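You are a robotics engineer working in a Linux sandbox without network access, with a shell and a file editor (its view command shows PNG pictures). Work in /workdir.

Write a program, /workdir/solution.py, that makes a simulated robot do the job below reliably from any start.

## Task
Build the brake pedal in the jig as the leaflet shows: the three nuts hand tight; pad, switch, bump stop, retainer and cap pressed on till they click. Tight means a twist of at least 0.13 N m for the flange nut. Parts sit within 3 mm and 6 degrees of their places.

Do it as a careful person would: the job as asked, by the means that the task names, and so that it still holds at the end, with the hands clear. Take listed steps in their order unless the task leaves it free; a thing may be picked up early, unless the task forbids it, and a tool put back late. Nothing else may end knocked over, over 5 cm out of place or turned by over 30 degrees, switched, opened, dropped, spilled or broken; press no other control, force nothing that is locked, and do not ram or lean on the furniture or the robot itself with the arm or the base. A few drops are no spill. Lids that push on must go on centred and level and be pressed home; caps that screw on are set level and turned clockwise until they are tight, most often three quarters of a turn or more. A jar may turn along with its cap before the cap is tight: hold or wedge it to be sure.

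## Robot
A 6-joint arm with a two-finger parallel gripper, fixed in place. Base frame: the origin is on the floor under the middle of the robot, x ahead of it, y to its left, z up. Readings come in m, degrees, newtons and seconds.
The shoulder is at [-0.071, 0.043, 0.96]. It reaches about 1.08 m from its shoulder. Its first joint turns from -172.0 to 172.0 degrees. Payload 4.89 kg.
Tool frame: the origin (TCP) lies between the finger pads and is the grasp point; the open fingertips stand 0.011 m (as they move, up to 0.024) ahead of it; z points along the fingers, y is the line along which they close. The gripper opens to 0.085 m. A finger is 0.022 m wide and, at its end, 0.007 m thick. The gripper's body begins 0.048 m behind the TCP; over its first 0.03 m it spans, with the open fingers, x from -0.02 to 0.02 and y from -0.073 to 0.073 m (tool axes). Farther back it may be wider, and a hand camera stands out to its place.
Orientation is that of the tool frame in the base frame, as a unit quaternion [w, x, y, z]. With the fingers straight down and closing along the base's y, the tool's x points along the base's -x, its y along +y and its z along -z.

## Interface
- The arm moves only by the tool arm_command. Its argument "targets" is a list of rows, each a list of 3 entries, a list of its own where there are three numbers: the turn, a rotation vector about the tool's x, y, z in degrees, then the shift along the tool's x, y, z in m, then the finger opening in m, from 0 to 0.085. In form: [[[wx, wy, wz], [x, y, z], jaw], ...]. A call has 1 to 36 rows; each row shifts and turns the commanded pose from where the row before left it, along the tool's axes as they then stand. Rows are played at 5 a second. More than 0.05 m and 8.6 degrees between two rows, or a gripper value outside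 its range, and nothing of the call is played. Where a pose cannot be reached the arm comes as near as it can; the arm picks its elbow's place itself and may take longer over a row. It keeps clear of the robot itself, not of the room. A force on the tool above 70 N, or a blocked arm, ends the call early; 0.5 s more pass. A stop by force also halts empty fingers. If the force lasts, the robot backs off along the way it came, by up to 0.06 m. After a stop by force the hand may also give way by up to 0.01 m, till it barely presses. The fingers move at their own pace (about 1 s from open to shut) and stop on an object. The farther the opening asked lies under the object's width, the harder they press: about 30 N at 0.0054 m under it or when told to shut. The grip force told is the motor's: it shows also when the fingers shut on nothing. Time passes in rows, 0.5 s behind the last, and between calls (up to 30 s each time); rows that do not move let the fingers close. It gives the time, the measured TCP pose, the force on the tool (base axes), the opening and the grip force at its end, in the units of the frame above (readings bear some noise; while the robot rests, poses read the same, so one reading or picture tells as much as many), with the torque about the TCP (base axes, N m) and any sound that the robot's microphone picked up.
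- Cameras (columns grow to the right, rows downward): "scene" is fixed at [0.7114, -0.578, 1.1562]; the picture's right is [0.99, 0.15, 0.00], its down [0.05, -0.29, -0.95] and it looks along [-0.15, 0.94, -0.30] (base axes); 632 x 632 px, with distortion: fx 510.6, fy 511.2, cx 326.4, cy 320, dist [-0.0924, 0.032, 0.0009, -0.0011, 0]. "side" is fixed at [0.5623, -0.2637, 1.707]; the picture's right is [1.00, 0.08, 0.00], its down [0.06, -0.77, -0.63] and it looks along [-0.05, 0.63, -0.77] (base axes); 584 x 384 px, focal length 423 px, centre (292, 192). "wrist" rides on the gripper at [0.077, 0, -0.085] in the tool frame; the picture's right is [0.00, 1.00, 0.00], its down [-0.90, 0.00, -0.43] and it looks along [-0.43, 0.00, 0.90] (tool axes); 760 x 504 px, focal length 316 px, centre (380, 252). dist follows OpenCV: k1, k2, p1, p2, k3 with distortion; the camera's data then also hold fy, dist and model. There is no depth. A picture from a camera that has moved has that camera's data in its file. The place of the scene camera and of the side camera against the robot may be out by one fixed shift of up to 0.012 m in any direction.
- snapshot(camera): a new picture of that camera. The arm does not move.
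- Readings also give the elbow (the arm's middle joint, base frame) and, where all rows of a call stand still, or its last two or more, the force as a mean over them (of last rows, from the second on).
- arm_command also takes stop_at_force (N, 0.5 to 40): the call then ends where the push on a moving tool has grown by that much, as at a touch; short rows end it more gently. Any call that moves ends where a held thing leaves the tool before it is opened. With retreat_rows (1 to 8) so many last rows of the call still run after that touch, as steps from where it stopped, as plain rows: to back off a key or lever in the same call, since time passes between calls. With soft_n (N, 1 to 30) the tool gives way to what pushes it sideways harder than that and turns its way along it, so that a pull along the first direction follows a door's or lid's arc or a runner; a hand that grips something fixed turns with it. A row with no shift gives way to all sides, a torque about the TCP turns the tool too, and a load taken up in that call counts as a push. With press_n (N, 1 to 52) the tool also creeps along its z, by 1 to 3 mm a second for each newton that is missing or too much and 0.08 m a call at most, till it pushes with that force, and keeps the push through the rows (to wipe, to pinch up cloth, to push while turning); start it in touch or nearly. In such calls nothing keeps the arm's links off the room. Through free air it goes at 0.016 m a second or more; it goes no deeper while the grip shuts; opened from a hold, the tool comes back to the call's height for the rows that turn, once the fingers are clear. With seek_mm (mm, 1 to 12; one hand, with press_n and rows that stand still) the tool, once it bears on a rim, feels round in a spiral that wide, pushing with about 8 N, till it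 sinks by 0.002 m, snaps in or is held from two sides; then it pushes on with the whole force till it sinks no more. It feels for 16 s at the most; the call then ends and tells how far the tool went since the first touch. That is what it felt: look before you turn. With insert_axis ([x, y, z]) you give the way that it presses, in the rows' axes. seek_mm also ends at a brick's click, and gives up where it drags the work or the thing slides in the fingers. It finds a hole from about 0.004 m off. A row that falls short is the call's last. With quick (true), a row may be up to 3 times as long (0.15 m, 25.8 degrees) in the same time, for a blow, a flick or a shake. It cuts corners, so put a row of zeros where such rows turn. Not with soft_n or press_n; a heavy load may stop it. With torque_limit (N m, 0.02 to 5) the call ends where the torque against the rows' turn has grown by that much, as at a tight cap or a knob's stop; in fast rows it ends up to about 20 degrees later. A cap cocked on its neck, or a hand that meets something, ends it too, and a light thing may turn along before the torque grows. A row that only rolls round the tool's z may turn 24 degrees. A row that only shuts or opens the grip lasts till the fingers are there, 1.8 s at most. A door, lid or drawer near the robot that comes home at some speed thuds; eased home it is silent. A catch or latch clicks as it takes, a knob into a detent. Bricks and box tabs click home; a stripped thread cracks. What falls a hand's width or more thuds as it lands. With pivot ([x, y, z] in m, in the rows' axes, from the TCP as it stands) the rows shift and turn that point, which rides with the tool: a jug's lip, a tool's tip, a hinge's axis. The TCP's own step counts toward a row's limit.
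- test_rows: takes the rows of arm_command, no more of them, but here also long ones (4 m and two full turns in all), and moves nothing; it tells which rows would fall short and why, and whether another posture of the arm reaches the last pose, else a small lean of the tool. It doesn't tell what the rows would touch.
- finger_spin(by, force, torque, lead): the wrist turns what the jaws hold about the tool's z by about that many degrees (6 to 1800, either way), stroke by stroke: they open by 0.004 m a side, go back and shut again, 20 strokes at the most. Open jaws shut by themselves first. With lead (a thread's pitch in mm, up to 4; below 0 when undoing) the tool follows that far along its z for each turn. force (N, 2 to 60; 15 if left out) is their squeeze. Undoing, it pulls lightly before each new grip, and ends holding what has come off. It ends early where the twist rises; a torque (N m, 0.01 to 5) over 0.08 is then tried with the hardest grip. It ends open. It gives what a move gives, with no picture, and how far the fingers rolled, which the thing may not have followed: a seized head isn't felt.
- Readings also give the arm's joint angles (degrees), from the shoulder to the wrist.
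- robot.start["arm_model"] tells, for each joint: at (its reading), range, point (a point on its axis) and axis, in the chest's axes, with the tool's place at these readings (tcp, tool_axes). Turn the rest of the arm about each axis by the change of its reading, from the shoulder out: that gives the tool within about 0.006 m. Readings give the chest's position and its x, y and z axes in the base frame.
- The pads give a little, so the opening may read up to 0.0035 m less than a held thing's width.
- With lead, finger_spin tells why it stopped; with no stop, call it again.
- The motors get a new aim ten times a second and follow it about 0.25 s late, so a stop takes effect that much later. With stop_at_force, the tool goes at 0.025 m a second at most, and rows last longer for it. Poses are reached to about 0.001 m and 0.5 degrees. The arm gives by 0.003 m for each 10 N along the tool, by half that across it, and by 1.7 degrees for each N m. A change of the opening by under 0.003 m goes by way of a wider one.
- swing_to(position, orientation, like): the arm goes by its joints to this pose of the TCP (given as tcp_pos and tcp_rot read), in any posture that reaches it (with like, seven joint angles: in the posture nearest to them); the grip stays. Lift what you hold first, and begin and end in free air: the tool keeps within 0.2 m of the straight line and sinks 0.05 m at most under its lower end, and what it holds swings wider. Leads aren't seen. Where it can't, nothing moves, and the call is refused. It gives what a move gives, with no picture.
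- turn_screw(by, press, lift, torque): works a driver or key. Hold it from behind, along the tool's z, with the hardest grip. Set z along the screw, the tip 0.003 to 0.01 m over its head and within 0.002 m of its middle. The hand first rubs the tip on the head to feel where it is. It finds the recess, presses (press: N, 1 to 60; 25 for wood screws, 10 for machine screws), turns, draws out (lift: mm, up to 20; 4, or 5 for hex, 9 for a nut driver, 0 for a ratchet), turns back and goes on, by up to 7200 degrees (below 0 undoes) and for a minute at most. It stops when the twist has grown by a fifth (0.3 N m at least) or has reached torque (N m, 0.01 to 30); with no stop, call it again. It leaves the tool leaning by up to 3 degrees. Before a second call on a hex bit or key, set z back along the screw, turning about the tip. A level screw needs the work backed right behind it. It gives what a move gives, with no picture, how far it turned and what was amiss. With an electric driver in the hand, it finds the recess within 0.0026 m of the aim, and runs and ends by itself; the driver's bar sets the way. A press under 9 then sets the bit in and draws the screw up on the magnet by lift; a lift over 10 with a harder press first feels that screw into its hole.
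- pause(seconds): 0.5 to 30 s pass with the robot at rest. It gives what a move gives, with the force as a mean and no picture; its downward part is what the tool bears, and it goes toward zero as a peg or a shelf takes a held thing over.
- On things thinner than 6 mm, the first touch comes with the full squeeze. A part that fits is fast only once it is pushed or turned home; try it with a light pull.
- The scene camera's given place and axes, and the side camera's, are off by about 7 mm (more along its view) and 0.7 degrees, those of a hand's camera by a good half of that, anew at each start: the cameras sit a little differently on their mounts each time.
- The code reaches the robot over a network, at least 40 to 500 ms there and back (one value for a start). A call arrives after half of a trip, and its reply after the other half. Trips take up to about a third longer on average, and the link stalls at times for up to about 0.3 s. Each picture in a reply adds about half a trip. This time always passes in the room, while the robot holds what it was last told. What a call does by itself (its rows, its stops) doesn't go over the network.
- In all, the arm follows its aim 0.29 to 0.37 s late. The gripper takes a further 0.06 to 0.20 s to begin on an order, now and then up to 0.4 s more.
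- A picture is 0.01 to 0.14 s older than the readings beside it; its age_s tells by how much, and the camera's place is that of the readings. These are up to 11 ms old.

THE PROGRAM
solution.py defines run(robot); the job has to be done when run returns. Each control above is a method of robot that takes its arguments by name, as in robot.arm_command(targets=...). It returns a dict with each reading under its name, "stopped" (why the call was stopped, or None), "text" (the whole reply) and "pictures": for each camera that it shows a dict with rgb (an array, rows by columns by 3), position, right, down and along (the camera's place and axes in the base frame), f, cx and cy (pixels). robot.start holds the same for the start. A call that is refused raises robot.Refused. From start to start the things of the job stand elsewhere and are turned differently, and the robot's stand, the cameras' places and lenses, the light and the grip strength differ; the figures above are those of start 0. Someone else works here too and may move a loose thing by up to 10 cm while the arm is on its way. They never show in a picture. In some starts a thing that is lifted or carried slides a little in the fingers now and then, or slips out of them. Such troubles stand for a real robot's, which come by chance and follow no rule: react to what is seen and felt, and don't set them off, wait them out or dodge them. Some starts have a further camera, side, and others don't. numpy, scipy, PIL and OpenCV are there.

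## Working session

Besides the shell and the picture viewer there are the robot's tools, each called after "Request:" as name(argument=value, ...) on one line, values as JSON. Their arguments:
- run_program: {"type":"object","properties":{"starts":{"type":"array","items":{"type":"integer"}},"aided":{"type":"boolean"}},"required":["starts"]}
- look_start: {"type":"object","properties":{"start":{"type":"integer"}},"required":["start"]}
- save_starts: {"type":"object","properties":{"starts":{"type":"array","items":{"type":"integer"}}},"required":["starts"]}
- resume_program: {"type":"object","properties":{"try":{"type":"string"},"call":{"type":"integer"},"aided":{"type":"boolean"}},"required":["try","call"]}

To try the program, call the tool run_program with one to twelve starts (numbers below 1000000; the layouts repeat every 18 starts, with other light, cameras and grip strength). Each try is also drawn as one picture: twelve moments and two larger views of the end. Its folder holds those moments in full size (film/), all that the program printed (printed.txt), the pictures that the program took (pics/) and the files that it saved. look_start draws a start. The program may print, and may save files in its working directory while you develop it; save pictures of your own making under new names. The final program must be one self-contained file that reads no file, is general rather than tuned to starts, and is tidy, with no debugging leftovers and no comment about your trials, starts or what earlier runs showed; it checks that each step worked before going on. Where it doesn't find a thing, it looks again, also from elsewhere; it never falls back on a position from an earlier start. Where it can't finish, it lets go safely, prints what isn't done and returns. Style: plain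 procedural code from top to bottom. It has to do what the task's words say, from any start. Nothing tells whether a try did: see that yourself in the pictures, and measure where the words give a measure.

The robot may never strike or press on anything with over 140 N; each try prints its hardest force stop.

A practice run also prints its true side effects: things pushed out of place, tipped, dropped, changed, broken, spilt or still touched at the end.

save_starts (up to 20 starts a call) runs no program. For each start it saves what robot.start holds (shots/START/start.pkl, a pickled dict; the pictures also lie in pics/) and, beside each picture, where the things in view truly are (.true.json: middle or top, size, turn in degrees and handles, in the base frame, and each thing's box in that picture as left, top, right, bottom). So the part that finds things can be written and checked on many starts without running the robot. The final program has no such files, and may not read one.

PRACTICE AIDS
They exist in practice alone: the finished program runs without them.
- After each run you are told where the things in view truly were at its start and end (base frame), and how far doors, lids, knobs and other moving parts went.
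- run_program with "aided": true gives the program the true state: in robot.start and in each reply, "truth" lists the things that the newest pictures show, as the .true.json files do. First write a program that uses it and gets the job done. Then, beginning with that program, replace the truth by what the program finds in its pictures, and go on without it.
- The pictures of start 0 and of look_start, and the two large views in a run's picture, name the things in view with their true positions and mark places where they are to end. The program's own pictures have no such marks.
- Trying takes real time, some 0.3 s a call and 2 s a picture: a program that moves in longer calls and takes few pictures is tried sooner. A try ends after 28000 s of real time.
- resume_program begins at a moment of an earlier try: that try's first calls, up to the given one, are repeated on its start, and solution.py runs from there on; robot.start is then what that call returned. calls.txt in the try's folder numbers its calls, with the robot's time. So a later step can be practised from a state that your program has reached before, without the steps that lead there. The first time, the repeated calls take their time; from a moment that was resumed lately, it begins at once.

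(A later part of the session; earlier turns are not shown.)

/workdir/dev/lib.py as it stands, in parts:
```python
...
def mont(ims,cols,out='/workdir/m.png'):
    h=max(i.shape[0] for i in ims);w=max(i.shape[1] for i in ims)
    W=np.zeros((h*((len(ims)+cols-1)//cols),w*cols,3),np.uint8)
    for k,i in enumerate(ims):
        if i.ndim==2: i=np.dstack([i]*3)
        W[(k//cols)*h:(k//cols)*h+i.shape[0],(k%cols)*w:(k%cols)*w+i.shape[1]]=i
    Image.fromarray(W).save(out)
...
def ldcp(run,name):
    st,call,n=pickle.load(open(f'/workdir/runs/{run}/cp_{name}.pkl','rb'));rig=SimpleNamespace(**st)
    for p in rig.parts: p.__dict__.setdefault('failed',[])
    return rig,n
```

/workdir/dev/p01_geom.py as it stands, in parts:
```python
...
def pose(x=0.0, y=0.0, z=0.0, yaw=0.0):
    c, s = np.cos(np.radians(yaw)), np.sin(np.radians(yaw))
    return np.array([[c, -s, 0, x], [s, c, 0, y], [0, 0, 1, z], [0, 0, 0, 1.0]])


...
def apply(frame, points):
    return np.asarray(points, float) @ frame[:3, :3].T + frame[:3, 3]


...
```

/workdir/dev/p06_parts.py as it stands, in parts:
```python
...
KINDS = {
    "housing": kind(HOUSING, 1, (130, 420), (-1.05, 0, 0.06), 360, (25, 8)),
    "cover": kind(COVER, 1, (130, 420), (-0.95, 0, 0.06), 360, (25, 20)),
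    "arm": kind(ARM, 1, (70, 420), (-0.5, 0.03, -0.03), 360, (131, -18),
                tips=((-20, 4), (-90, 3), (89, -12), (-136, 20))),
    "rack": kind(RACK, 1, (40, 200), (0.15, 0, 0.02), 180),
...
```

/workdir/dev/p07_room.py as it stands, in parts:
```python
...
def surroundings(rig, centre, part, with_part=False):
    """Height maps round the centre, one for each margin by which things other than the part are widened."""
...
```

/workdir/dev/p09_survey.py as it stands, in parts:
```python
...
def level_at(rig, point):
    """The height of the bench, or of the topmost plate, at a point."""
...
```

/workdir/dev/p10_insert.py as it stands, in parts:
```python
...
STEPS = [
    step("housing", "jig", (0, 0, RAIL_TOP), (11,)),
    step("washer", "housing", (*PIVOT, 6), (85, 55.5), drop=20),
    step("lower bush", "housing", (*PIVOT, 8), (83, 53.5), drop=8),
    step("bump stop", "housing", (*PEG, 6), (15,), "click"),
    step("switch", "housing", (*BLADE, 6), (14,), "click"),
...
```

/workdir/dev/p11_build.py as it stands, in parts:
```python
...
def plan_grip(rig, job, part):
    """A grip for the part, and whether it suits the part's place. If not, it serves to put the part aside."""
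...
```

Request:
run_program(starts=[56,57,58,59,60,61,62,63,64,65,66,67], aided=false)

```text
start 56: the program ran to its end; ended at 1552 s after 633 calls; force stops 0; side effects: none; picture: runs/046_start56/film.png
truly, at the start (base frame, m): 
truly, at the end (base frame, m): pedal housing middle [0.447, 0.575, 0.808], turned -45.0 degrees; bare pedal arm middle [0.506, 0.484, 0.797], turned -45.0 degrees; thrust washer middle [0.424, 0.587, 0.769], turned -49.0 degrees; flanged bush middle [0.424, 0.587, 0.778], turned -9.0 degrees; spacer tube middle [0.423, 0.643, 0.796], turned 79.0 degrees; thrust washer middle [0.424, 0.587, 0.82], turned -30.0 degrees; flanged bush middle [0.424, 0.587, 0.796], turned 27.0 degrees; spacer tube middle [0.513, 0.553, 0.796], turned -155.0 degrees; push rod middle [0.492, 0.583, 0.796], turned -45.0 degrees; spring sleeve middle [0.424, 0.587, 0.812], turned 102.0 degrees; return spring middle [0.446, 0.594, 0.811], turned -45.0 degrees; housing cover middle [0.455, 0.583, 0.834], turned -45.0 degrees; ribbed pad middle [0.566, 0.381, 0.8], turned -44.0 degrees; rod retainer middle [0.46, 0.551, 0.808], turned -154.0 degrees; bump stop middle [0.433, 0.544, 0.782], turned 82.0 degrees; stop lamp switch middle [0.456, 0.502, 0.783], turned -45.0 degrees
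The pedal is built.

start 57: the program ran to its end; ended at 1718 s after 695 calls; force stops 0; side effects: none; picture: runs/046_start57/film.png
truly, at the start (base frame, m): pedal housing middle [0.823, 0.424, 0.786], turned -39.0 degrees; bare pedal arm middle [0.454, 0.178, 0.763], turned -64.0 degrees; thrust washer middle [0.46, -0.145, 0.753], turned -90.0 degrees; flanged bush middle [0.813, -0.262, 0.748], turned 30.0 degrees; spacer tube middle [0.524, -0.293, 0.768], turned 103.0 degrees; thrust washer middle [0.45, -0.205, 0.753], turned -98.0 degrees; flanged bush middle [0.535, -0.183, 0.748], turned -104.0 degrees; spacer tube middle [0.795, -0.106, 0.768], turned -11.0 degrees; push rod middle [0.446, 0.47, 0.745], turned -173.0 degrees; spring sleeve middle [0.588, -0.217, 0.748], turned -69.0 degrees; return spring middle [0.66, -0.329, 0.747], turned 117.0 degrees; housing cover middle [0.59, 0.467, 0.751], turned -115.0 degrees; ribbed pad middle [0.815, -0.169, 0.765], turned 159.0 degrees; rod retainer middle [0.773, -0.005, 0.746], turned 51.0 degrees; bump stop middle [0.599, -0.14, 0.754], turned -148.0 degrees; stop lamp switch middle [0.749, -0.246, 0.755], turned -165.0 degrees
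truly, at the end (base frame, m): pedal housing middle [0.623, 0.19, 0.808], turned -90.0 degrees; bare pedal arm middle [0.601, 0.084, 0.797], turned -90.0 degrees; thrust washer middle [0.615, 0.215, 0.769], turned -68.0 degrees; spacer tube middle [0.654, 0.127, 0.796], turned 167.0 degrees; thrust washer middle [0.615, 0.215, 0.82], turned -84.0 degrees; flanged bush middle [0.615, 0.215, 0.796], turned -62.0 degrees; spacer tube middle [0.654, 0.255, 0.796], turned 27.0 degrees; push rod middle [0.66, 0.164, 0.796], turned -90.0 degrees; spring sleeve middle [0.615, 0.215, 0.812], turned -26.0 degrees; return spring middle [0.636, 0.203, 0.811], turned -91.0 degrees; housing cover middle [0.635, 0.19, 0.834], turned -90.0 degrees; ribbed pad middle [0.571, -0.032, 0.8], turned -90.0 degrees; rod retainer middle [0.615, 0.164, 0.808], turned 30.0 degrees; bump stop middle [0.592, 0.178, 0.782], turned -27.0 degrees; stop lamp switch middle [0.578, 0.132, 0.783], turned -90.0 degrees; shaft cap middle [0.615, 0.215, 0.851], turned 85.0 degrees
The pedal is built.

start 58: the program ran to its end; ended at 2156 s after 778 calls; force stops 0; side effects: none; picture: runs/046_start58/film.png
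truly, at the start (base frame, m): pedal housing middle [0.347, 0.691, 0.786], turned -172.0 degrees; bare pedal arm middle [0.327, 0.377, 0.763], turned -37.0 degrees; thrust washer middle [0.506, 0.159, 0.753], turned -43.0 degrees; flanged bush middle [0.613, 0.032, 0.748], turned 121.0 degrees; spacer tube middle [0.507, 0.063, 0.768], turned 125.0 degrees; thrust washer middle [0.542, 0.116, 0.753], turned -31.0 degrees; flanged bush middle [0.589, 0.171, 0.748], turned -75.0 degrees; spacer tube middle [0.638, 0.066, 0.768], turned -60.0 degrees; push rod middle [0.074, 0.56, 0.745], turned -134.0 degrees; spring sleeve middle [0.594, 0.247, 0.748], turned -72.0 degrees; return spring middle [0.796, 0.176, 0.747], turned -146.0 degrees; housing cover middle [0.09, 0.663, 0.751], turned -53.0 degrees; ribbed pad middle [0.625, 0.292, 0.765], turned 137.0 degrees; rod retainer middle [0.526, 0.2, 0.746], turned -79.0 degrees; bump stop middle [0.617, 0.218, 0.754], turned -135.0 degrees; stop lamp switch middle [0.675, 0.347, 0.755], turned 80.0 degrees
truly, at the end (base frame, m): pedal housing middle [0.376, 0.504, 0.808], turned -45.0 degrees; bare pedal arm middle [0.436, 0.414, 0.797], turned -44.0 degrees; thrust washer middle [0.353, 0.516, 0.769], turned -29.0 degrees; flanged bush middle [0.353, 0.516, 0.778], turned 152.0 degrees; spacer tube middle [0.353, 0.572, 0.796], turned 171.0 degrees; thrust washer middle [0.354, 0.516, 0.82], turned -26.0 degrees; flanged bush middle [0.353, 0.516, 0.796], turned -28.0 degrees; spacer tube middle [0.443, 0.481, 0.796], turned -1.0 degrees; push rod middle [0.421, 0.512, 0.796], turned -45.0 degrees; spring sleeve middle [0.354, 0.516, 0.812], turned -31.0 degrees; return spring middle [0.376, 0.522, 0.811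], turned -45.0 degrees; housing cover middle [0.385, 0.512, 0.834], turned -45.0 degrees; ribbed pad middle [0.497, 0.311, 0.8], turned -45.0 degrees; rod retainer middle [0.389, 0.481, 0.808], turned 55.0 degrees; bump stop middle [0.363, 0.473, 0.782], turned -60.0 degrees; stop lamp switch middle [0.385, 0.431, 0.783], turned -45.0 degrees
The pedal is built.

start 59: the program ran to its end; ended at 2010 s after 818 calls; force stops 0; side effects: none; picture: runs/046_start59/film.png
truly, at the start (base frame, m): 
truly, at the end (base frame, m): pedal housing middle [0.553, 0.539, 0.808], turned -45.0 degrees; bare pedal arm middle [0.613, 0.449, 0.797], turned -45.0 degrees; thrust washer middle [0.53, 0.552, 0.769], turned -54.0 degrees; flanged bush middle [0.53, 0.551, 0.778], turned 121.0 degrees; spacer tube middle [0.529, 0.608, 0.796], turned -131.0 degrees; thrust washer middle [0.53, 0.552, 0.82], turned -59.0 degrees; flanged bush middle [0.53, 0.551, 0.796], turned 0.0 degrees; spacer tube middle [0.619, 0.518, 0.796], turned 86.0 degrees; push rod middle [0.597, 0.549, 0.796], turned -44.0 degrees; return spring middle [0.553, 0.558, 0.811], turned -45.0 degrees; housing cover middle [0.562, 0.548, 0.834], turned -45.0 degrees; ribbed pad middle [0.674, 0.346, 0.8], turned -45.0 degrees; rod retainer middle [0.566, 0.516, 0.808], turned 38.0 degrees; bump stop middle [0.54, 0.509, 0.782], turned -101.0 degrees; stop lamp switch middle [0.563, 0.467, 0.783], turned -46.0 degrees; shaft cap middle [0.53, 0.552, 0.851], turned -94.0 degrees
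The pedal is built.

start 60: the program ran to its end; ended at 2109 s after 690 calls; force stops 0; side effects: none; picture: runs/046_start60/film.png
truly, at the start (base frame, m): 
truly, at the end (base frame, m): pedal housing middle [0.482, 0.539, 0.808], turned -45.0 degrees; bare pedal arm middle [0.541, 0.449, 0.797], turned -45.0 degrees; thrust washer middle [0.459, 0.552, 0.769], turned -32.0 degrees; flanged bush middle [0.459, 0.552, 0.778], turned 4.0 degrees; spacer tube middle [0.549, 0.517, 0.796], turned -52.0 degrees; thrust washer middle [0.46, 0.552, 0.82], turned -24.0 degrees; flanged bush middle [0.46, 0.552, 0.796], turned -45.0 degrees; spacer tube middle [0.459, 0.607, 0.796], turned 71.0 degrees; push rod middle [0.527, 0.548, 0.796], turned -46.0 degrees; spring sleeve middle [0.46, 0.552, 0.812], turned -145.0 degrees; return spring middle [0.483, 0.558, 0.811], turned -46.0 degrees; housing cover middle [0.491, 0.548, 0.834], turned -45.0 degrees; ribbed pad middle [0.6, 0.345, 0.8], turned -45.0 degrees; rod retainer middle [0.495, 0.517, 0.808], turned 58.0 degrees; bump stop middle [0.469, 0.509, 0.782], turned 175.0 degrees; stop lamp switch middle [0.492, 0.467, 0.783], turned -44.0 degrees
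The pedal is built.

start 61: the program ran to its end; ended at 1671 s after 593 calls; force stops 0; side effects: none; picture: runs/046_start61/film.png
truly, at the start (base frame, m): pedal housing middle [0.362, 0.932, 0.786], turned -50.0 degrees; bare pedal arm middle [0.389, 0.554, 0.763], turned 142.0 degrees; thrust washer middle [0.574, 0.297, 0.753], turned -41.0 degrees; flanged bush middle [0.439, 0.387, 0.748], turned -115.0 degrees; spacer tube middle [0.811, 0.453, 0.768], turned 133.0 degrees; thrust washer middle [0.6, 0.251, 0.752], turned -46.0 degrees; flanged bush middle [0.562, 0.361, 0.748], turned -12.0 degrees; spacer tube middle [0.705, 0.549, 0.768], turned -99.0 degrees; push rod middle [0.167, 0.703, 0.745], turned -146.0 degrees; spring sleeve middle [0.665, 0.412, 0.748], turned 16.0 degrees; return spring middle [0.733, 0.243, 0.747], turned 109.0 degrees; housing cover middle [0.207, 0.792, 0.751], turned -55.0 degrees; ribbed pad middle [0.92, 0.463, 0.765], turned -57.0 degrees; rod retainer middle [0.815, 0.191, 0.746], turned -41.0 degrees; bump stop middle [0.875, 0.265, 0.754], turned -48.0 degrees; stop lamp switch middle [0.671, 0.628, 0.755], turned -109.0 degrees
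truly, at the end (base frame, m): pedal housing middle [0.447, 0.645, 0.808], turned -45.0 degrees; bare pedal arm middle [0.506, 0.555, 0.797], turned -45.0 degrees; thrust washer middle [0.424, 0.658, 0.769], turned -38.0 degrees; flanged bush middle [0.424, 0.658, 0.778], turned -98.0 degrees; spacer tube middle [0.514, 0.623, 0.796], turned 145.0 degrees; thrust washer middle [0.424, 0.658, 0.82], turned 56.0 degrees; flanged bush middle [0.424, 0.658, 0.796], turned 17.0 degrees; spacer tube middle [0.423, 0.714, 0.796], turned -84.0 degrees; push rod middle [0.492, 0.654, 0.796], turned -46.0 degrees; spring sleeve middle [0.424, 0.658, 0.812], turned 51.0 degrees; return spring middle [0.446, 0.665, 0.811], turned -44.0 degrees; housing cover middle [0.456, 0.654, 0.834], turned -45.0 degrees; ribbed pad middle [0.567, 0.453, 0.8], turned -44.0 degrees; rod retainer middle [0.46, 0.623, 0.808], turned 35.0 degrees; bump stop middle [0.433, 0.615, 0.782], turned -10.0 degrees; stop lamp switch middle [0.456, 0.573, 0.783], turned -45.0 degrees
The pedal is built.

start 62: the program ran to its end; ended at 1620 s after 680 calls; force stops 0; side effects: none; picture: runs/046_start62/film.png
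truly, at the start (base frame, m): pedal housing middle [0.273, 0.828, 0.786], turned 140.0 degrees; bare pedal arm middle [0.256, 0.41, 0.763], turned -36.0 degrees; thrust washer middle [0.464, 0.18, 0.752], turned -50.0 degrees; flanged bush middle [0.585, 0.127, 0.748], turned -135.0 degrees; spacer tube middle [0.5, 0.253, 0.768], turned 16.0 degrees; thrust washer middle [0.507, 0.147, 0.753], turned -47.0 degrees; flanged bush middle [0.601, 0.222, 0.748], turned -46.0 degrees; spacer tube middle [0.687, 0.194, 0.768], turned 112.0 degrees; push rod middle [0.105, 0.612, 0.745], turned -120.0 degrees; spring sleeve middle [0.549, 0.061, 0.748], turned 45.0 degrees; return spring middle [0.775, 0.385, 0.747], turned -127.0 degrees; housing cover middle [0.201, 0.684, 0.751], turned -43.0 degrees; ribbed pad middle [0.871, 0.339, 0.765], turned -65.0 degrees; rod retainer middle [0.748, 0.246, 0.746], turned -152.0 degrees; bump stop middle [0.381, 0.258, 0.754], turned -180.0 degrees; stop lamp switch middle [0.668, 0.039, 0.755], turned 13.0 degrees
truly, at the end (base frame, m): pedal housing middle [0.341, 0.539, 0.808], turned -45.0 degrees; bare pedal arm middle [0.399, 0.449, 0.797], turned -45.0 degrees; flanged bush middle [0.317, 0.551, 0.778], turned -94.0 degrees; spacer tube middle [0.318, 0.608, 0.796], turned 52.0 degrees; thrust washer middle [0.318, 0.552, 0.82], turned -83.0 degrees; flanged bush middle [0.318, 0.552, 0.796], turned -9.0 degrees; spacer tube middle [0.407, 0.517, 0.796], turned -177.0 degrees; push rod middle [0.385, 0.548, 0.796], turned -46.0 degrees; spring sleeve middle [0.318, 0.552, 0.812], turned 103.0 degrees; return spring middle [0.34, 0.559, 0.811], turned -45.0 degrees; housing cover middle [0.349, 0.548, 0.834],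 turned -45.0 degrees; ribbed pad middle [0.459, 0.346, 0.8], turned -45.0 degrees; rod retainer middle [0.353, 0.516, 0.808], turned -145.0 degrees; bump stop middle [0.327, 0.509, 0.782], turned -151.0 degrees; stop lamp switch middle [0.35, 0.467, 0.783], turned -45.0 degrees; shaft cap middle [0.318, 0.552, 0.851], turned -74.0 degrees
The pedal is built.

start 63: the program ran to its end; ended at 1878 s after 729 calls; force stops 0; side effects: none; picture: runs/046_start63/film.png
truly, at the start (base frame, m): pedal housing middle [0.397, 0.915, 0.786], turned -136.0 degrees; bare pedal arm middle [0.37, 0.458, 0.763], turned -43.0 degrees; thrust washer middle [0.534, 0.258, 0.753], turned -45.0 degrees; flanged bush middle [0.726, 0.468, 0.748], turned 65.0 degrees; spacer tube middle [0.594, 0.31, 0.768], turned -46.0 degrees; thrust washer middle [0.576, 0.222, 0.753], turned -47.0 degrees; flanged bush middle [0.646, 0.337, 0.748], turned -50.0 degrees; spacer tube middle [0.777, 0.502, 0.768], turned 127.0 degrees; push rod middle [0.166, 0.649, 0.745], turned -126.0 degrees; spring sleeve middle [0.79, 0.373, 0.748], turned -84.0 degrees; return spring middle [0.765, 0.205, 0.747], turned -109.0 degrees; housing cover middle [0.254, 0.806, 0.751], turned -54.0 degrees; ribbed pad middle [0.693, 0.582, 0.765], turned 128.0 degrees; rod retainer middle [0.616, 0.24, 0.746], turned -118.0 degrees; bump stop middle [0.685, 0.13, 0.754], turned -6.0 degrees; stop lamp switch middle [0.643, 0.187, 0.755], turned -97.0 degrees
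truly, at the end (base frame, m): pedal housing middle [0.412, 0.61, 0.808], turned -45.0 degrees; bare pedal arm middle [0.471, 0.52, 0.797], turned -45.0 degrees; thrust washer middle [0.388, 0.622, 0.769], turned -38.0 degrees; flanged bush middle [0.388, 0.622, 0.778], turned 90.0 degrees; spacer tube middle [0.388, 0.679, 0.796], turned -18.0 degrees; thrust washer middle [0.389, 0.622, 0.82], turned -31.0 degrees; flanged bush middle [0.389, 0.622, 0.796], turned -9.0 degrees; spacer tube middle [0.479, 0.588, 0.796], turned 142.0 degrees; push rod middle [0.456, 0.619, 0.796], turned -45.0 degrees; spring sleeve middle [0.389, 0.622, 0.812], turned -47.0 degrees; return spring middle [0.411, 0.629, 0.811], turned -45.0 degrees; housing cover middle [0.42, 0.619, 0.834], turned -45.0 degrees; ribbed pad middle [0.532, 0.417, 0.8], turned -45.0 degrees; rod retainer middle [0.424, 0.587, 0.808], turned -72.0 degrees; bump stop middle [0.398, 0.579, 0.782], turned 30.0 degrees; stop lamp switch middle [0.421, 0.537, 0.783], turned -45.0 degrees
The pedal is built.

start 64: the program ran to its end; ended at 2007 s after 868 calls; force stops 0; side effects: none; picture: runs/046_start64/film.png
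truly, at the start (base frame, m): pedal housing middle [0.3, 0.716, 0.786], turned 132.0 degrees; bare pedal arm middle [0.328, 0.363, 0.763], turned -45.0 degrees; thrust washer middle [0.498, 0.152, 0.753], turned -45.0 degrees; flanged bush middle [0.544, 0.183, 0.748], turned -41.0 degrees; spacer tube middle [0.578, 0.048, 0.768], turned -2.0 degrees; thrust washer middle [0.533, 0.108, 0.753], turned -36.0 degrees; flanged bush middle [0.595, 0.156, 0.748], turned -38.0 degrees; spacer tube middle [0.667, 0.353, 0.768], turned 27.0 degrees; push rod middle [0.133, 0.511, 0.745], turned -141.0 degrees; spring sleeve middle [0.655, 0.003, 0.748], turned 118.0 degrees; return spring middle [0.645, 0.238, 0.747], turned -39.0 degrees; housing cover middle [0.159, 0.591, 0.751], turned -48.0 degrees; ribbed pad middle [0.885, 0.195, 0.765], turned 134.0 degrees; rod retainer middle [0.441, 0.178, 0.746], turned -163.0 degrees; bump stop middle [0.46, 0.241, 0.754], turned -138.0 degrees; stop lamp switch middle [0.723, 0.135, 0.755], turned 96.0 degrees
truly, at the end (base frame, m): pedal housing middle [0.376, 0.504, 0.808], turned -45.0 degrees; bare pedal arm middle [0.435, 0.414, 0.797], turned -45.0 degrees; thrust washer middle [0.353, 0.516, 0.769], turned -30.0 degrees; flanged bush middle [0.353, 0.516, 0.778], turned -8.0 degrees; spacer tube middle [0.444, 0.481, 0.796], turned 40.0 degrees; thrust washer middle [0.354, 0.516, 0.82], turned 16.0 degrees; flanged bush middle [0.353, 0.516, 0.796], turned 7.0 degrees; spacer tube middle [0.352, 0.572, 0.796], turned 49.0 degrees; push rod middle [0.42, 0.513, 0.796], turned -45.0 degrees; spring sleeve middle [0.354, 0.516, 0.812], turned 69.0 degrees; return spring middle [0.376, 0.523, 0.811], turned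 -46.0 degrees; housing cover middle [0.385, 0.513, 0.834], turned -45.0 degrees; ribbed pad middle [0.885, 0.195, 0.765], turned 134.0 degrees; rod retainer middle [0.389, 0.481, 0.808], turned -43.0 degrees; bump stop middle [0.363, 0.474, 0.782], turned -100.0 degrees; stop lamp switch middle [0.386, 0.431, 0.783], turned -45.0 degrees
Stopped: the nut could not be fitted. Not done: nut, nut, pad, cap.

start 65: the program ran to its end; ended at 1772 s after 747 calls; force stops 0; side effects: none; picture: runs/046_start65/film.png
truly, at the start (base frame, m): 
truly, at the end (base frame, m): pedal housing middle [0.412, 0.61, 0.808], turned -45.0 degrees; bare pedal arm middle [0.471, 0.521, 0.797], turned -44.0 degrees; thrust washer middle [0.389, 0.622, 0.769], turned -23.0 degrees; flanged bush middle [0.388, 0.622, 0.778], turned -70.0 degrees; spacer tube middle [0.479, 0.589, 0.796], turned -168.0 degrees; thrust washer middle [0.389, 0.623, 0.82], turned -24.0 degrees; flanged bush middle [0.389, 0.622, 0.796], turned -45.0 degrees; spacer tube middle [0.388, 0.679, 0.796], turned 113.0 degrees; push rod middle [0.456, 0.62, 0.796], turned -45.0 degrees; spring sleeve middle [0.389, 0.622, 0.812], turned -117.0 degrees; return spring middle [0.412, 0.629, 0.811], turned -45.0 degrees; housing cover middle [0.42, 0.619, 0.834], turned -45.0 degrees; ribbed pad middle [0.533, 0.419, 0.8], turned -45.0 degrees; rod retainer middle [0.424, 0.588, 0.808], turned -162.0 degrees; bump stop middle [0.398, 0.58, 0.782], turned 177.0 degrees; stop lamp switch middle [0.422, 0.537, 0.783], turned -44.0 degrees
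The pedal is built.

start 66: the program ran to its end; ended at 1891 s after 715 calls; force stops 0; side effects: none; picture: runs/046_start66/film.png
truly, at the start (base frame, m): pedal housing middle [0.476, 0.725, 0.786], turned -122.0 degrees; bare pedal arm middle [0.468, 0.359, 0.763], turned -46.0 degrees; thrust washer middle [0.64, 0.144, 0.752], turned -45.0 degrees; flanged bush middle [0.596, 0.232, 0.748], turned -143.0 degrees; spacer tube middle [0.723, 0.48, 0.768], turned -15.0 degrees; thrust washer middle [0.681, 0.111, 0.753], turned -45.0 degrees; flanged bush middle [0.742, 0.195, 0.748], turned -30.0 degrees; spacer tube middle [0.699, 0.224, 0.768], turned 160.0 degrees; push rod middle [0.216, 0.642, 0.745], turned -118.0 degrees; spring sleeve middle [0.763, 0.079, 0.748], turned 106.0 degrees; return spring middle [0.919, 0.105, 0.747], turned -59.0 degrees; housing cover middle [0.287, 0.807, 0.751], turned -44.0 degrees; ribbed pad middle [0.881, 0.002, 0.765], turned 177.0 degrees; rod retainer middle [0.848, 0.36, 0.746], turned -118.0 degrees; bump stop middle [0.851, 0.23, 0.754], turned -124.0 degrees; stop lamp switch middle [0.77, 0.296, 0.755], turned -159.0 degrees
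truly, at the end (base frame, m): pedal housing middle [0.518, 0.504, 0.808], turned -45.0 degrees; bare pedal arm middle [0.577, 0.413, 0.797], turned -45.0 degrees; thrust washer middle [0.495, 0.516, 0.769], turned 62.0 degrees; flanged bush middle [0.494, 0.516, 0.778], turned -111.0 degrees; spacer tube middle [0.494, 0.572, 0.796], turned -7.0 degrees; thrust washer middle [0.495, 0.516, 0.82], turned -41.0 degrees; flanged bush middle [0.495, 0.516, 0.796], turned -5.0 degrees; spacer tube middle [0.584, 0.482, 0.796], turned 178.0 degrees; push rod middle [0.562, 0.513, 0.796], turned -45.0 degrees; spring sleeve middle [0.495, 0.516, 0.812], turned 139.0 degrees; return spring middle [0.518, 0.523, 0.811], turned -45.0 degrees; housing cover middle [0.526, 0.513, 0.834], turned -45.0 degrees; ribbed pad middle [0.638, 0.311, 0.8], turned -45.0 degrees; rod retainer middle [0.53, 0.481, 0.808], turned -125.0 degrees; bump stop middle [0.504, 0.473, 0.782], turned -87.0 degrees; stop lamp switch middle [0.527, 0.431, 0.783], turned -45.0 degrees
The pedal is built.

start 67: the program ran to its end; ended at 1718 s after 638 calls; force stops 0; side effects: none; picture: runs/046_start67/film.png
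truly, at the start (base frame, m): 
truly, at the end (base frame, m): pedal housing middle [0.412, 0.539, 0.808], turned -45.0 degrees; bare pedal arm middle [0.47, 0.449, 0.797], turned -45.0 degrees; thrust washer middle [0.389, 0.551, 0.769], turned -29.0 degrees; flanged bush middle [0.388, 0.551, 0.778], turned 167.0 degrees; spacer tube middle [0.387, 0.608, 0.796], turned -102.0 degrees; thrust washer middle [0.389, 0.552, 0.82], turned -27.0 degrees; flanged bush middle [0.388, 0.552, 0.796], turned -40.0 degrees; spacer tube middle [0.479, 0.518, 0.796], turned 51.0 degrees; push rod middle [0.456, 0.548, 0.796], turned -45.0 degrees; spring sleeve middle [0.389, 0.552, 0.812], turned 56.0 degrees; return spring middle [0.411, 0.558, 0.811], turned -46.0 degrees; housing cover middle [0.42, 0.548, 0.834], turned -45.0 degrees; ribbed pad middle [0.531, 0.346, 0.8], turned -45.0 degrees; rod retainer middle [0.424, 0.516, 0.808], turned 53.0 degrees; bump stop middle [0.398, 0.509, 0.782], turned 4.0 degrees; stop lamp switch middle [0.421, 0.467, 0.783], turned -46.0 degrees
The pedal is built.
```

```bash
cd /workdir; cp /tmp/tidy_v1.py dev/tidy_v1.txt; ls runs/046_start64 runs/046_start64/film; ls runs/046_start64/pics | wc -l; ls runs/046_start64/pics | tail -5; tail -n 5 runs/046_start64/calls.txt; cat runs/046_start64/printed.txt; awk '{print $4}' runs/046_start64/calls.txt | sort | uniq -c; grep -n finger_spin runs/046_start64/calls.txt
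```

```text
runs/046_start64:
calls.txt
film
film.png
pics
printed.txt
solution.py

runs/046_start64/film:
00_0s.png
01_42s.png
02_82s.png
03_227s.png
04_336s.png
05_465s.png
06_639s.png
07_883s.png
08_1149s.png
09_1480s.png
10_1736s.png
11_2007s.png
420
919_wrist.png
921_wrist.json
921_wrist.png
923_wrist.json
923_wrist.png
864 1998.3 s arm_command
865 1998.4 s snapshot
866 2002.8 s arm_command
867 2003.8 s arm_command
868 2006.6 s arm_command
Stopped: the nut could not be fitted. Not done: nut, nut, pad, cap.
    658 arm_command
      3 finger_spin
    207 snapshot
665:665 1307.6 s finger_spin
666:666 1369.7 s finger_spin
667:667 1404.2 s finger_spin
```

View /workdir/runs/046_start64/film.png

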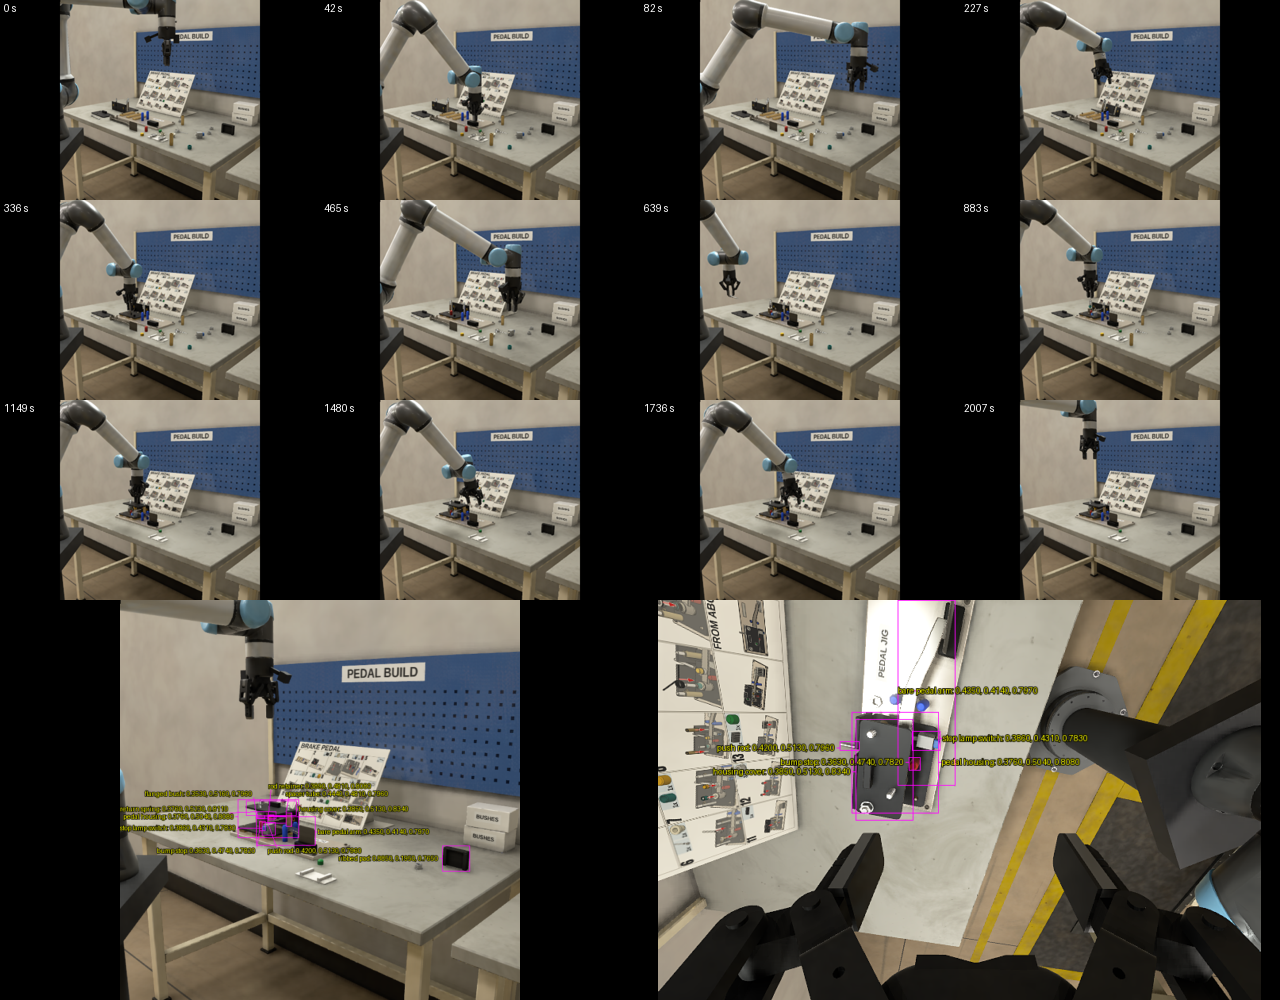

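```bash
cd /workdir; sed -n 667,720p runs/046_start64/calls.txt | awk '{printf "%s:%s:%s ",$1,$2,substr($4,1,4)}'; echo; ls runs/046_start64/pics | grep png | tail -8 | tr '\n' ' '; cd dev; python - <<'E'
from lib import *
fs=sorted(glob.glob('/workdir/runs/046_start64/pics/*_wrist.png'))
print(len(fs));print(open(fs[-2].replace('png','json')).read()[:600])
ims=[cv2.resize(np.array(Image.open(f).convert('RGB')),(600,398),interpolation=cv2.INTER_AREA) for f in fs[-3:]]
mont(ims,3)
E
```

```text
667:1404.2:fing 668:1406.1:arm_ 669:1407.0:arm_ 670:1411.8:arm_ 671:1412.7:arm_ 672:1413.6:arm_ 673:1414.5:arm_ 674:1415.5:arm_ 675:1415.6:snap 676:1416.7:arm_ 677:1419.6:arm_ 678:1420.5:arm_ 679:1422.0:arm_ 680:1423.1:arm_ 681:1425.2:arm_ 682:1430.1:arm_ 683:1431.6:arm_ 684:1432.5:arm_ 685:1433.4:arm_ 686:1438.7:arm_ 687:1438.8:snap 688:1443.2:arm_ 689:1443.3:snap 690:1447.8:arm_ 691:1447.9:snap 692:1457.6:arm_ 693:1457.6:snap 694:1462.1:arm_ 695:1462.2:snap 696:1466.6:arm_ 697:1466.7:snap 698:1475.7:arm_ 699:1475.8:snap 700:1480.3:arm_ 701:1480.4:snap 702:1484.8:arm_ 703:1484.9:snap 704:1495.4:arm_ 705:1495.5:snap 706:1499.9:arm_ 707:1500.0:snap 708:1504.4:arm_ 709:1504.5:snap 710:1513.1:arm_ 711:1513.2:snap 712:1517.7:arm_ 713:1517.8:snap 714:1522.2:arm_ 715:1522.3:snap 716:1532.7:arm_ 717:1532.8:snap 718:1537.2:arm_ 719:1537.3:snap 720:1541.8:arm_ 
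909_wrist.png 911_wrist.png 913_wrist.png 915_wrist.png 917_wrist.png 919_wrist.png 921_wrist.png 923_wrist.png 208
{"position": [0.4372, 0.4229, 0.9079], "right": [-0.7482, 0.6635, -0.0019], "down": [0.5048, 0.5712, 0.6472], "along": [0.4305, 0.4833, -0.7622], "f": 315.8, "cx": 380.0, "cy": 252.0, "age_s": 0.041}
```

View /workdir/m.png

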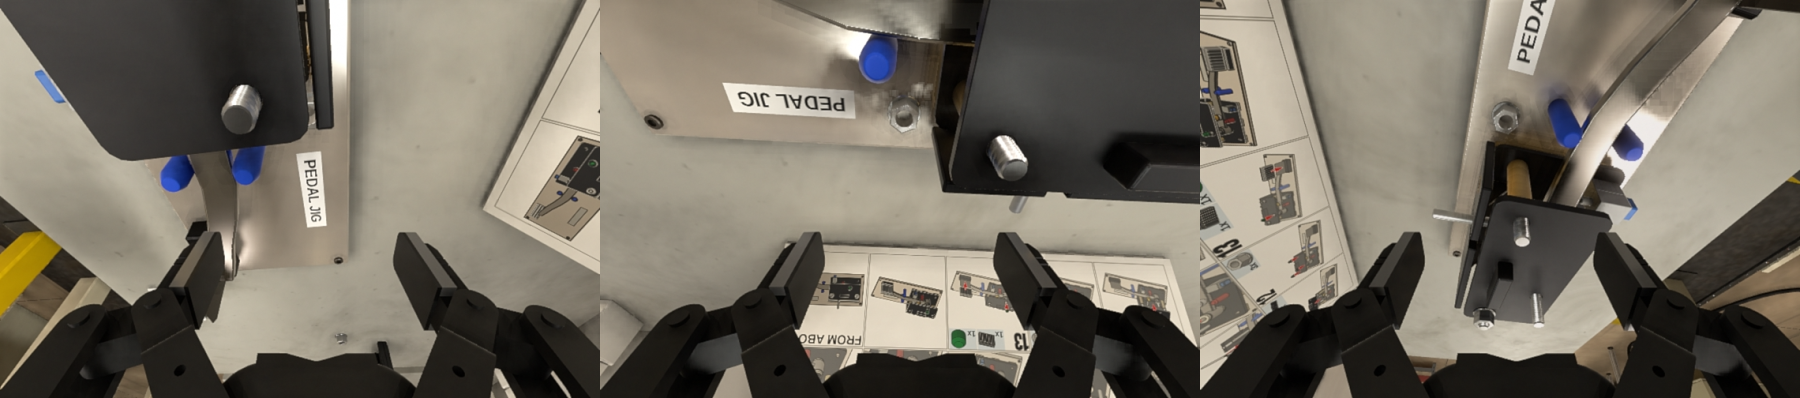

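```bash
cd /workdir/dev; cat > ends.py <<'E'
from lib import *
ims=[]
for d in sorted(glob.glob(f'/workdir/runs/{sys.argv[1]}_start*')):
    fs=sorted(glob.glob(d+'/pics/*_wrist.png'),key=lambda f:int(f.split('/')[-1].split('_')[0]))
    im=cv2.resize(np.array(Image.open(fs[-1]).convert('RGB'))[:400,80:680],(390,260),interpolation=cv2.INTER_AREA)
    n=open(d+'/calls.txt').read()
    cv2.putText(im,d.split('_')[-1]+f" pics {n.count('snapshot')} spins {n.count('finger_spin')}",(3,14),0,0.5,(255,0,0),1,cv2.LINE_AA);ims.append(im)
mont(ims,4)
E
python ends.py 046
```

```text
(no output)
```

View /workdir/m.png

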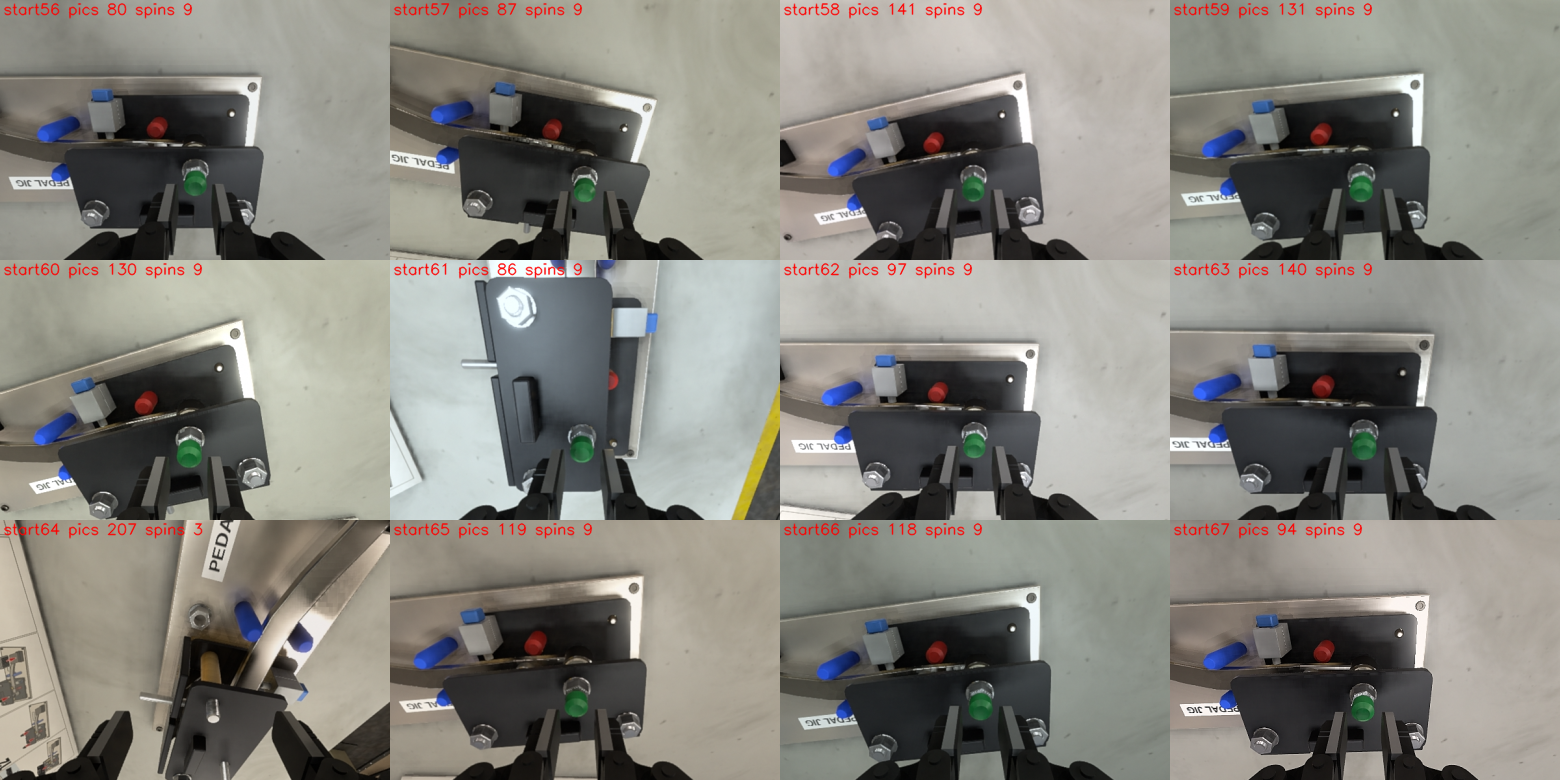

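```bash
cd /workdir/dev; for d in ../runs/037_start*; do echo -n "$(grep -c snapshot $d/calls.txt) "; done; echo; cat > e33.py <<'E'
from lib import *
# coverage of grips for a fallen part round the assembly
def cover(run,cp,k,rest,test,step=12):
    rig,n=ldcp(run,cp);job=STEPS[k]
    part=[p for p in rig.parts if p.name==job.name and not p.fitted][0];part.failed=[]
    sort=KINDS[part.name];rng=np.random.default_rng(0);rows=[]
    for y in range(96,-90,-step):
        row=''
        for x in range(-84,200,step):
            p=apply(rig.jig,[x,y,0]);part.frame=None
            lv=level_at(rig,p)
            f=pose(p[0],p[1],lv,rng.uniform(0,360))@sort.rests[rest][0]
            room=surroundings(rig,p,part);P=apply(f,sort.points);c,r=np.round(P[:,:2]-room.corner).astype(int).T
            if (room.tops[0][r,c]>P[:,2]+1.5).any(): row+=' ';continue
            part.frame=f;row+=test(rig,job,part)
        print(f'{y:4d} '+row,flush=True)
def test(rig,job,part):
    g,s=plan_grip(rig,job,part);return '#' if g is None else '.' if s else 'o'
if __name__=='__main__':
    cover('037_start33','done15',16,0,test)
    cover('037_start33','done8',9,1,test)
E
time python e33.py
```

```text
18 84 94 18 85 96 83 108 93 93 117 118 
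  96 .o##ooo###   #o##.oooooo
  84 .                       
  72 o                .......
  60 o                #oo....
  48 o     .     ..   ##o....
  36 o     o     ..   #  ....
  24 o     o     .. .    #o..
  12 o  ...o o.......       o
   0 o  ...   ....... #..... 
 -12 o  .... ........    ....
 -24 o                       
 -36 o   o ooo   #    #  oo##
 -48 o  o oo.oo.##    #o.....
 -60 o .              o......
 -72 .                       
 -84 ..ooo.o.ooo..oo.o..o..oo
  96 oo###oo####  o###ooo#ooo
  84 o                       
  72 o                ooooooo
  60 o                #oooooo
  48 o      ##        #oooooo
  36 o    #####       #  oooo
  24 o  oo#####   ###    oooo
  12 o  o##               # o
   0 o  oo        oooooooooo 
 -12 o  oo#              oooo
 -24 o  oooo o   #           
 -36 o  oooooo# o#    #  #o##
 -48 o  oooooooooo    #oooooo
 -60 o oo            oooooooo
 -72 o                       
 -84 ooo#ooooooooo#oooooooooo
real	2m21.921s
user	2m18.505s
sys	0m3.411s
```

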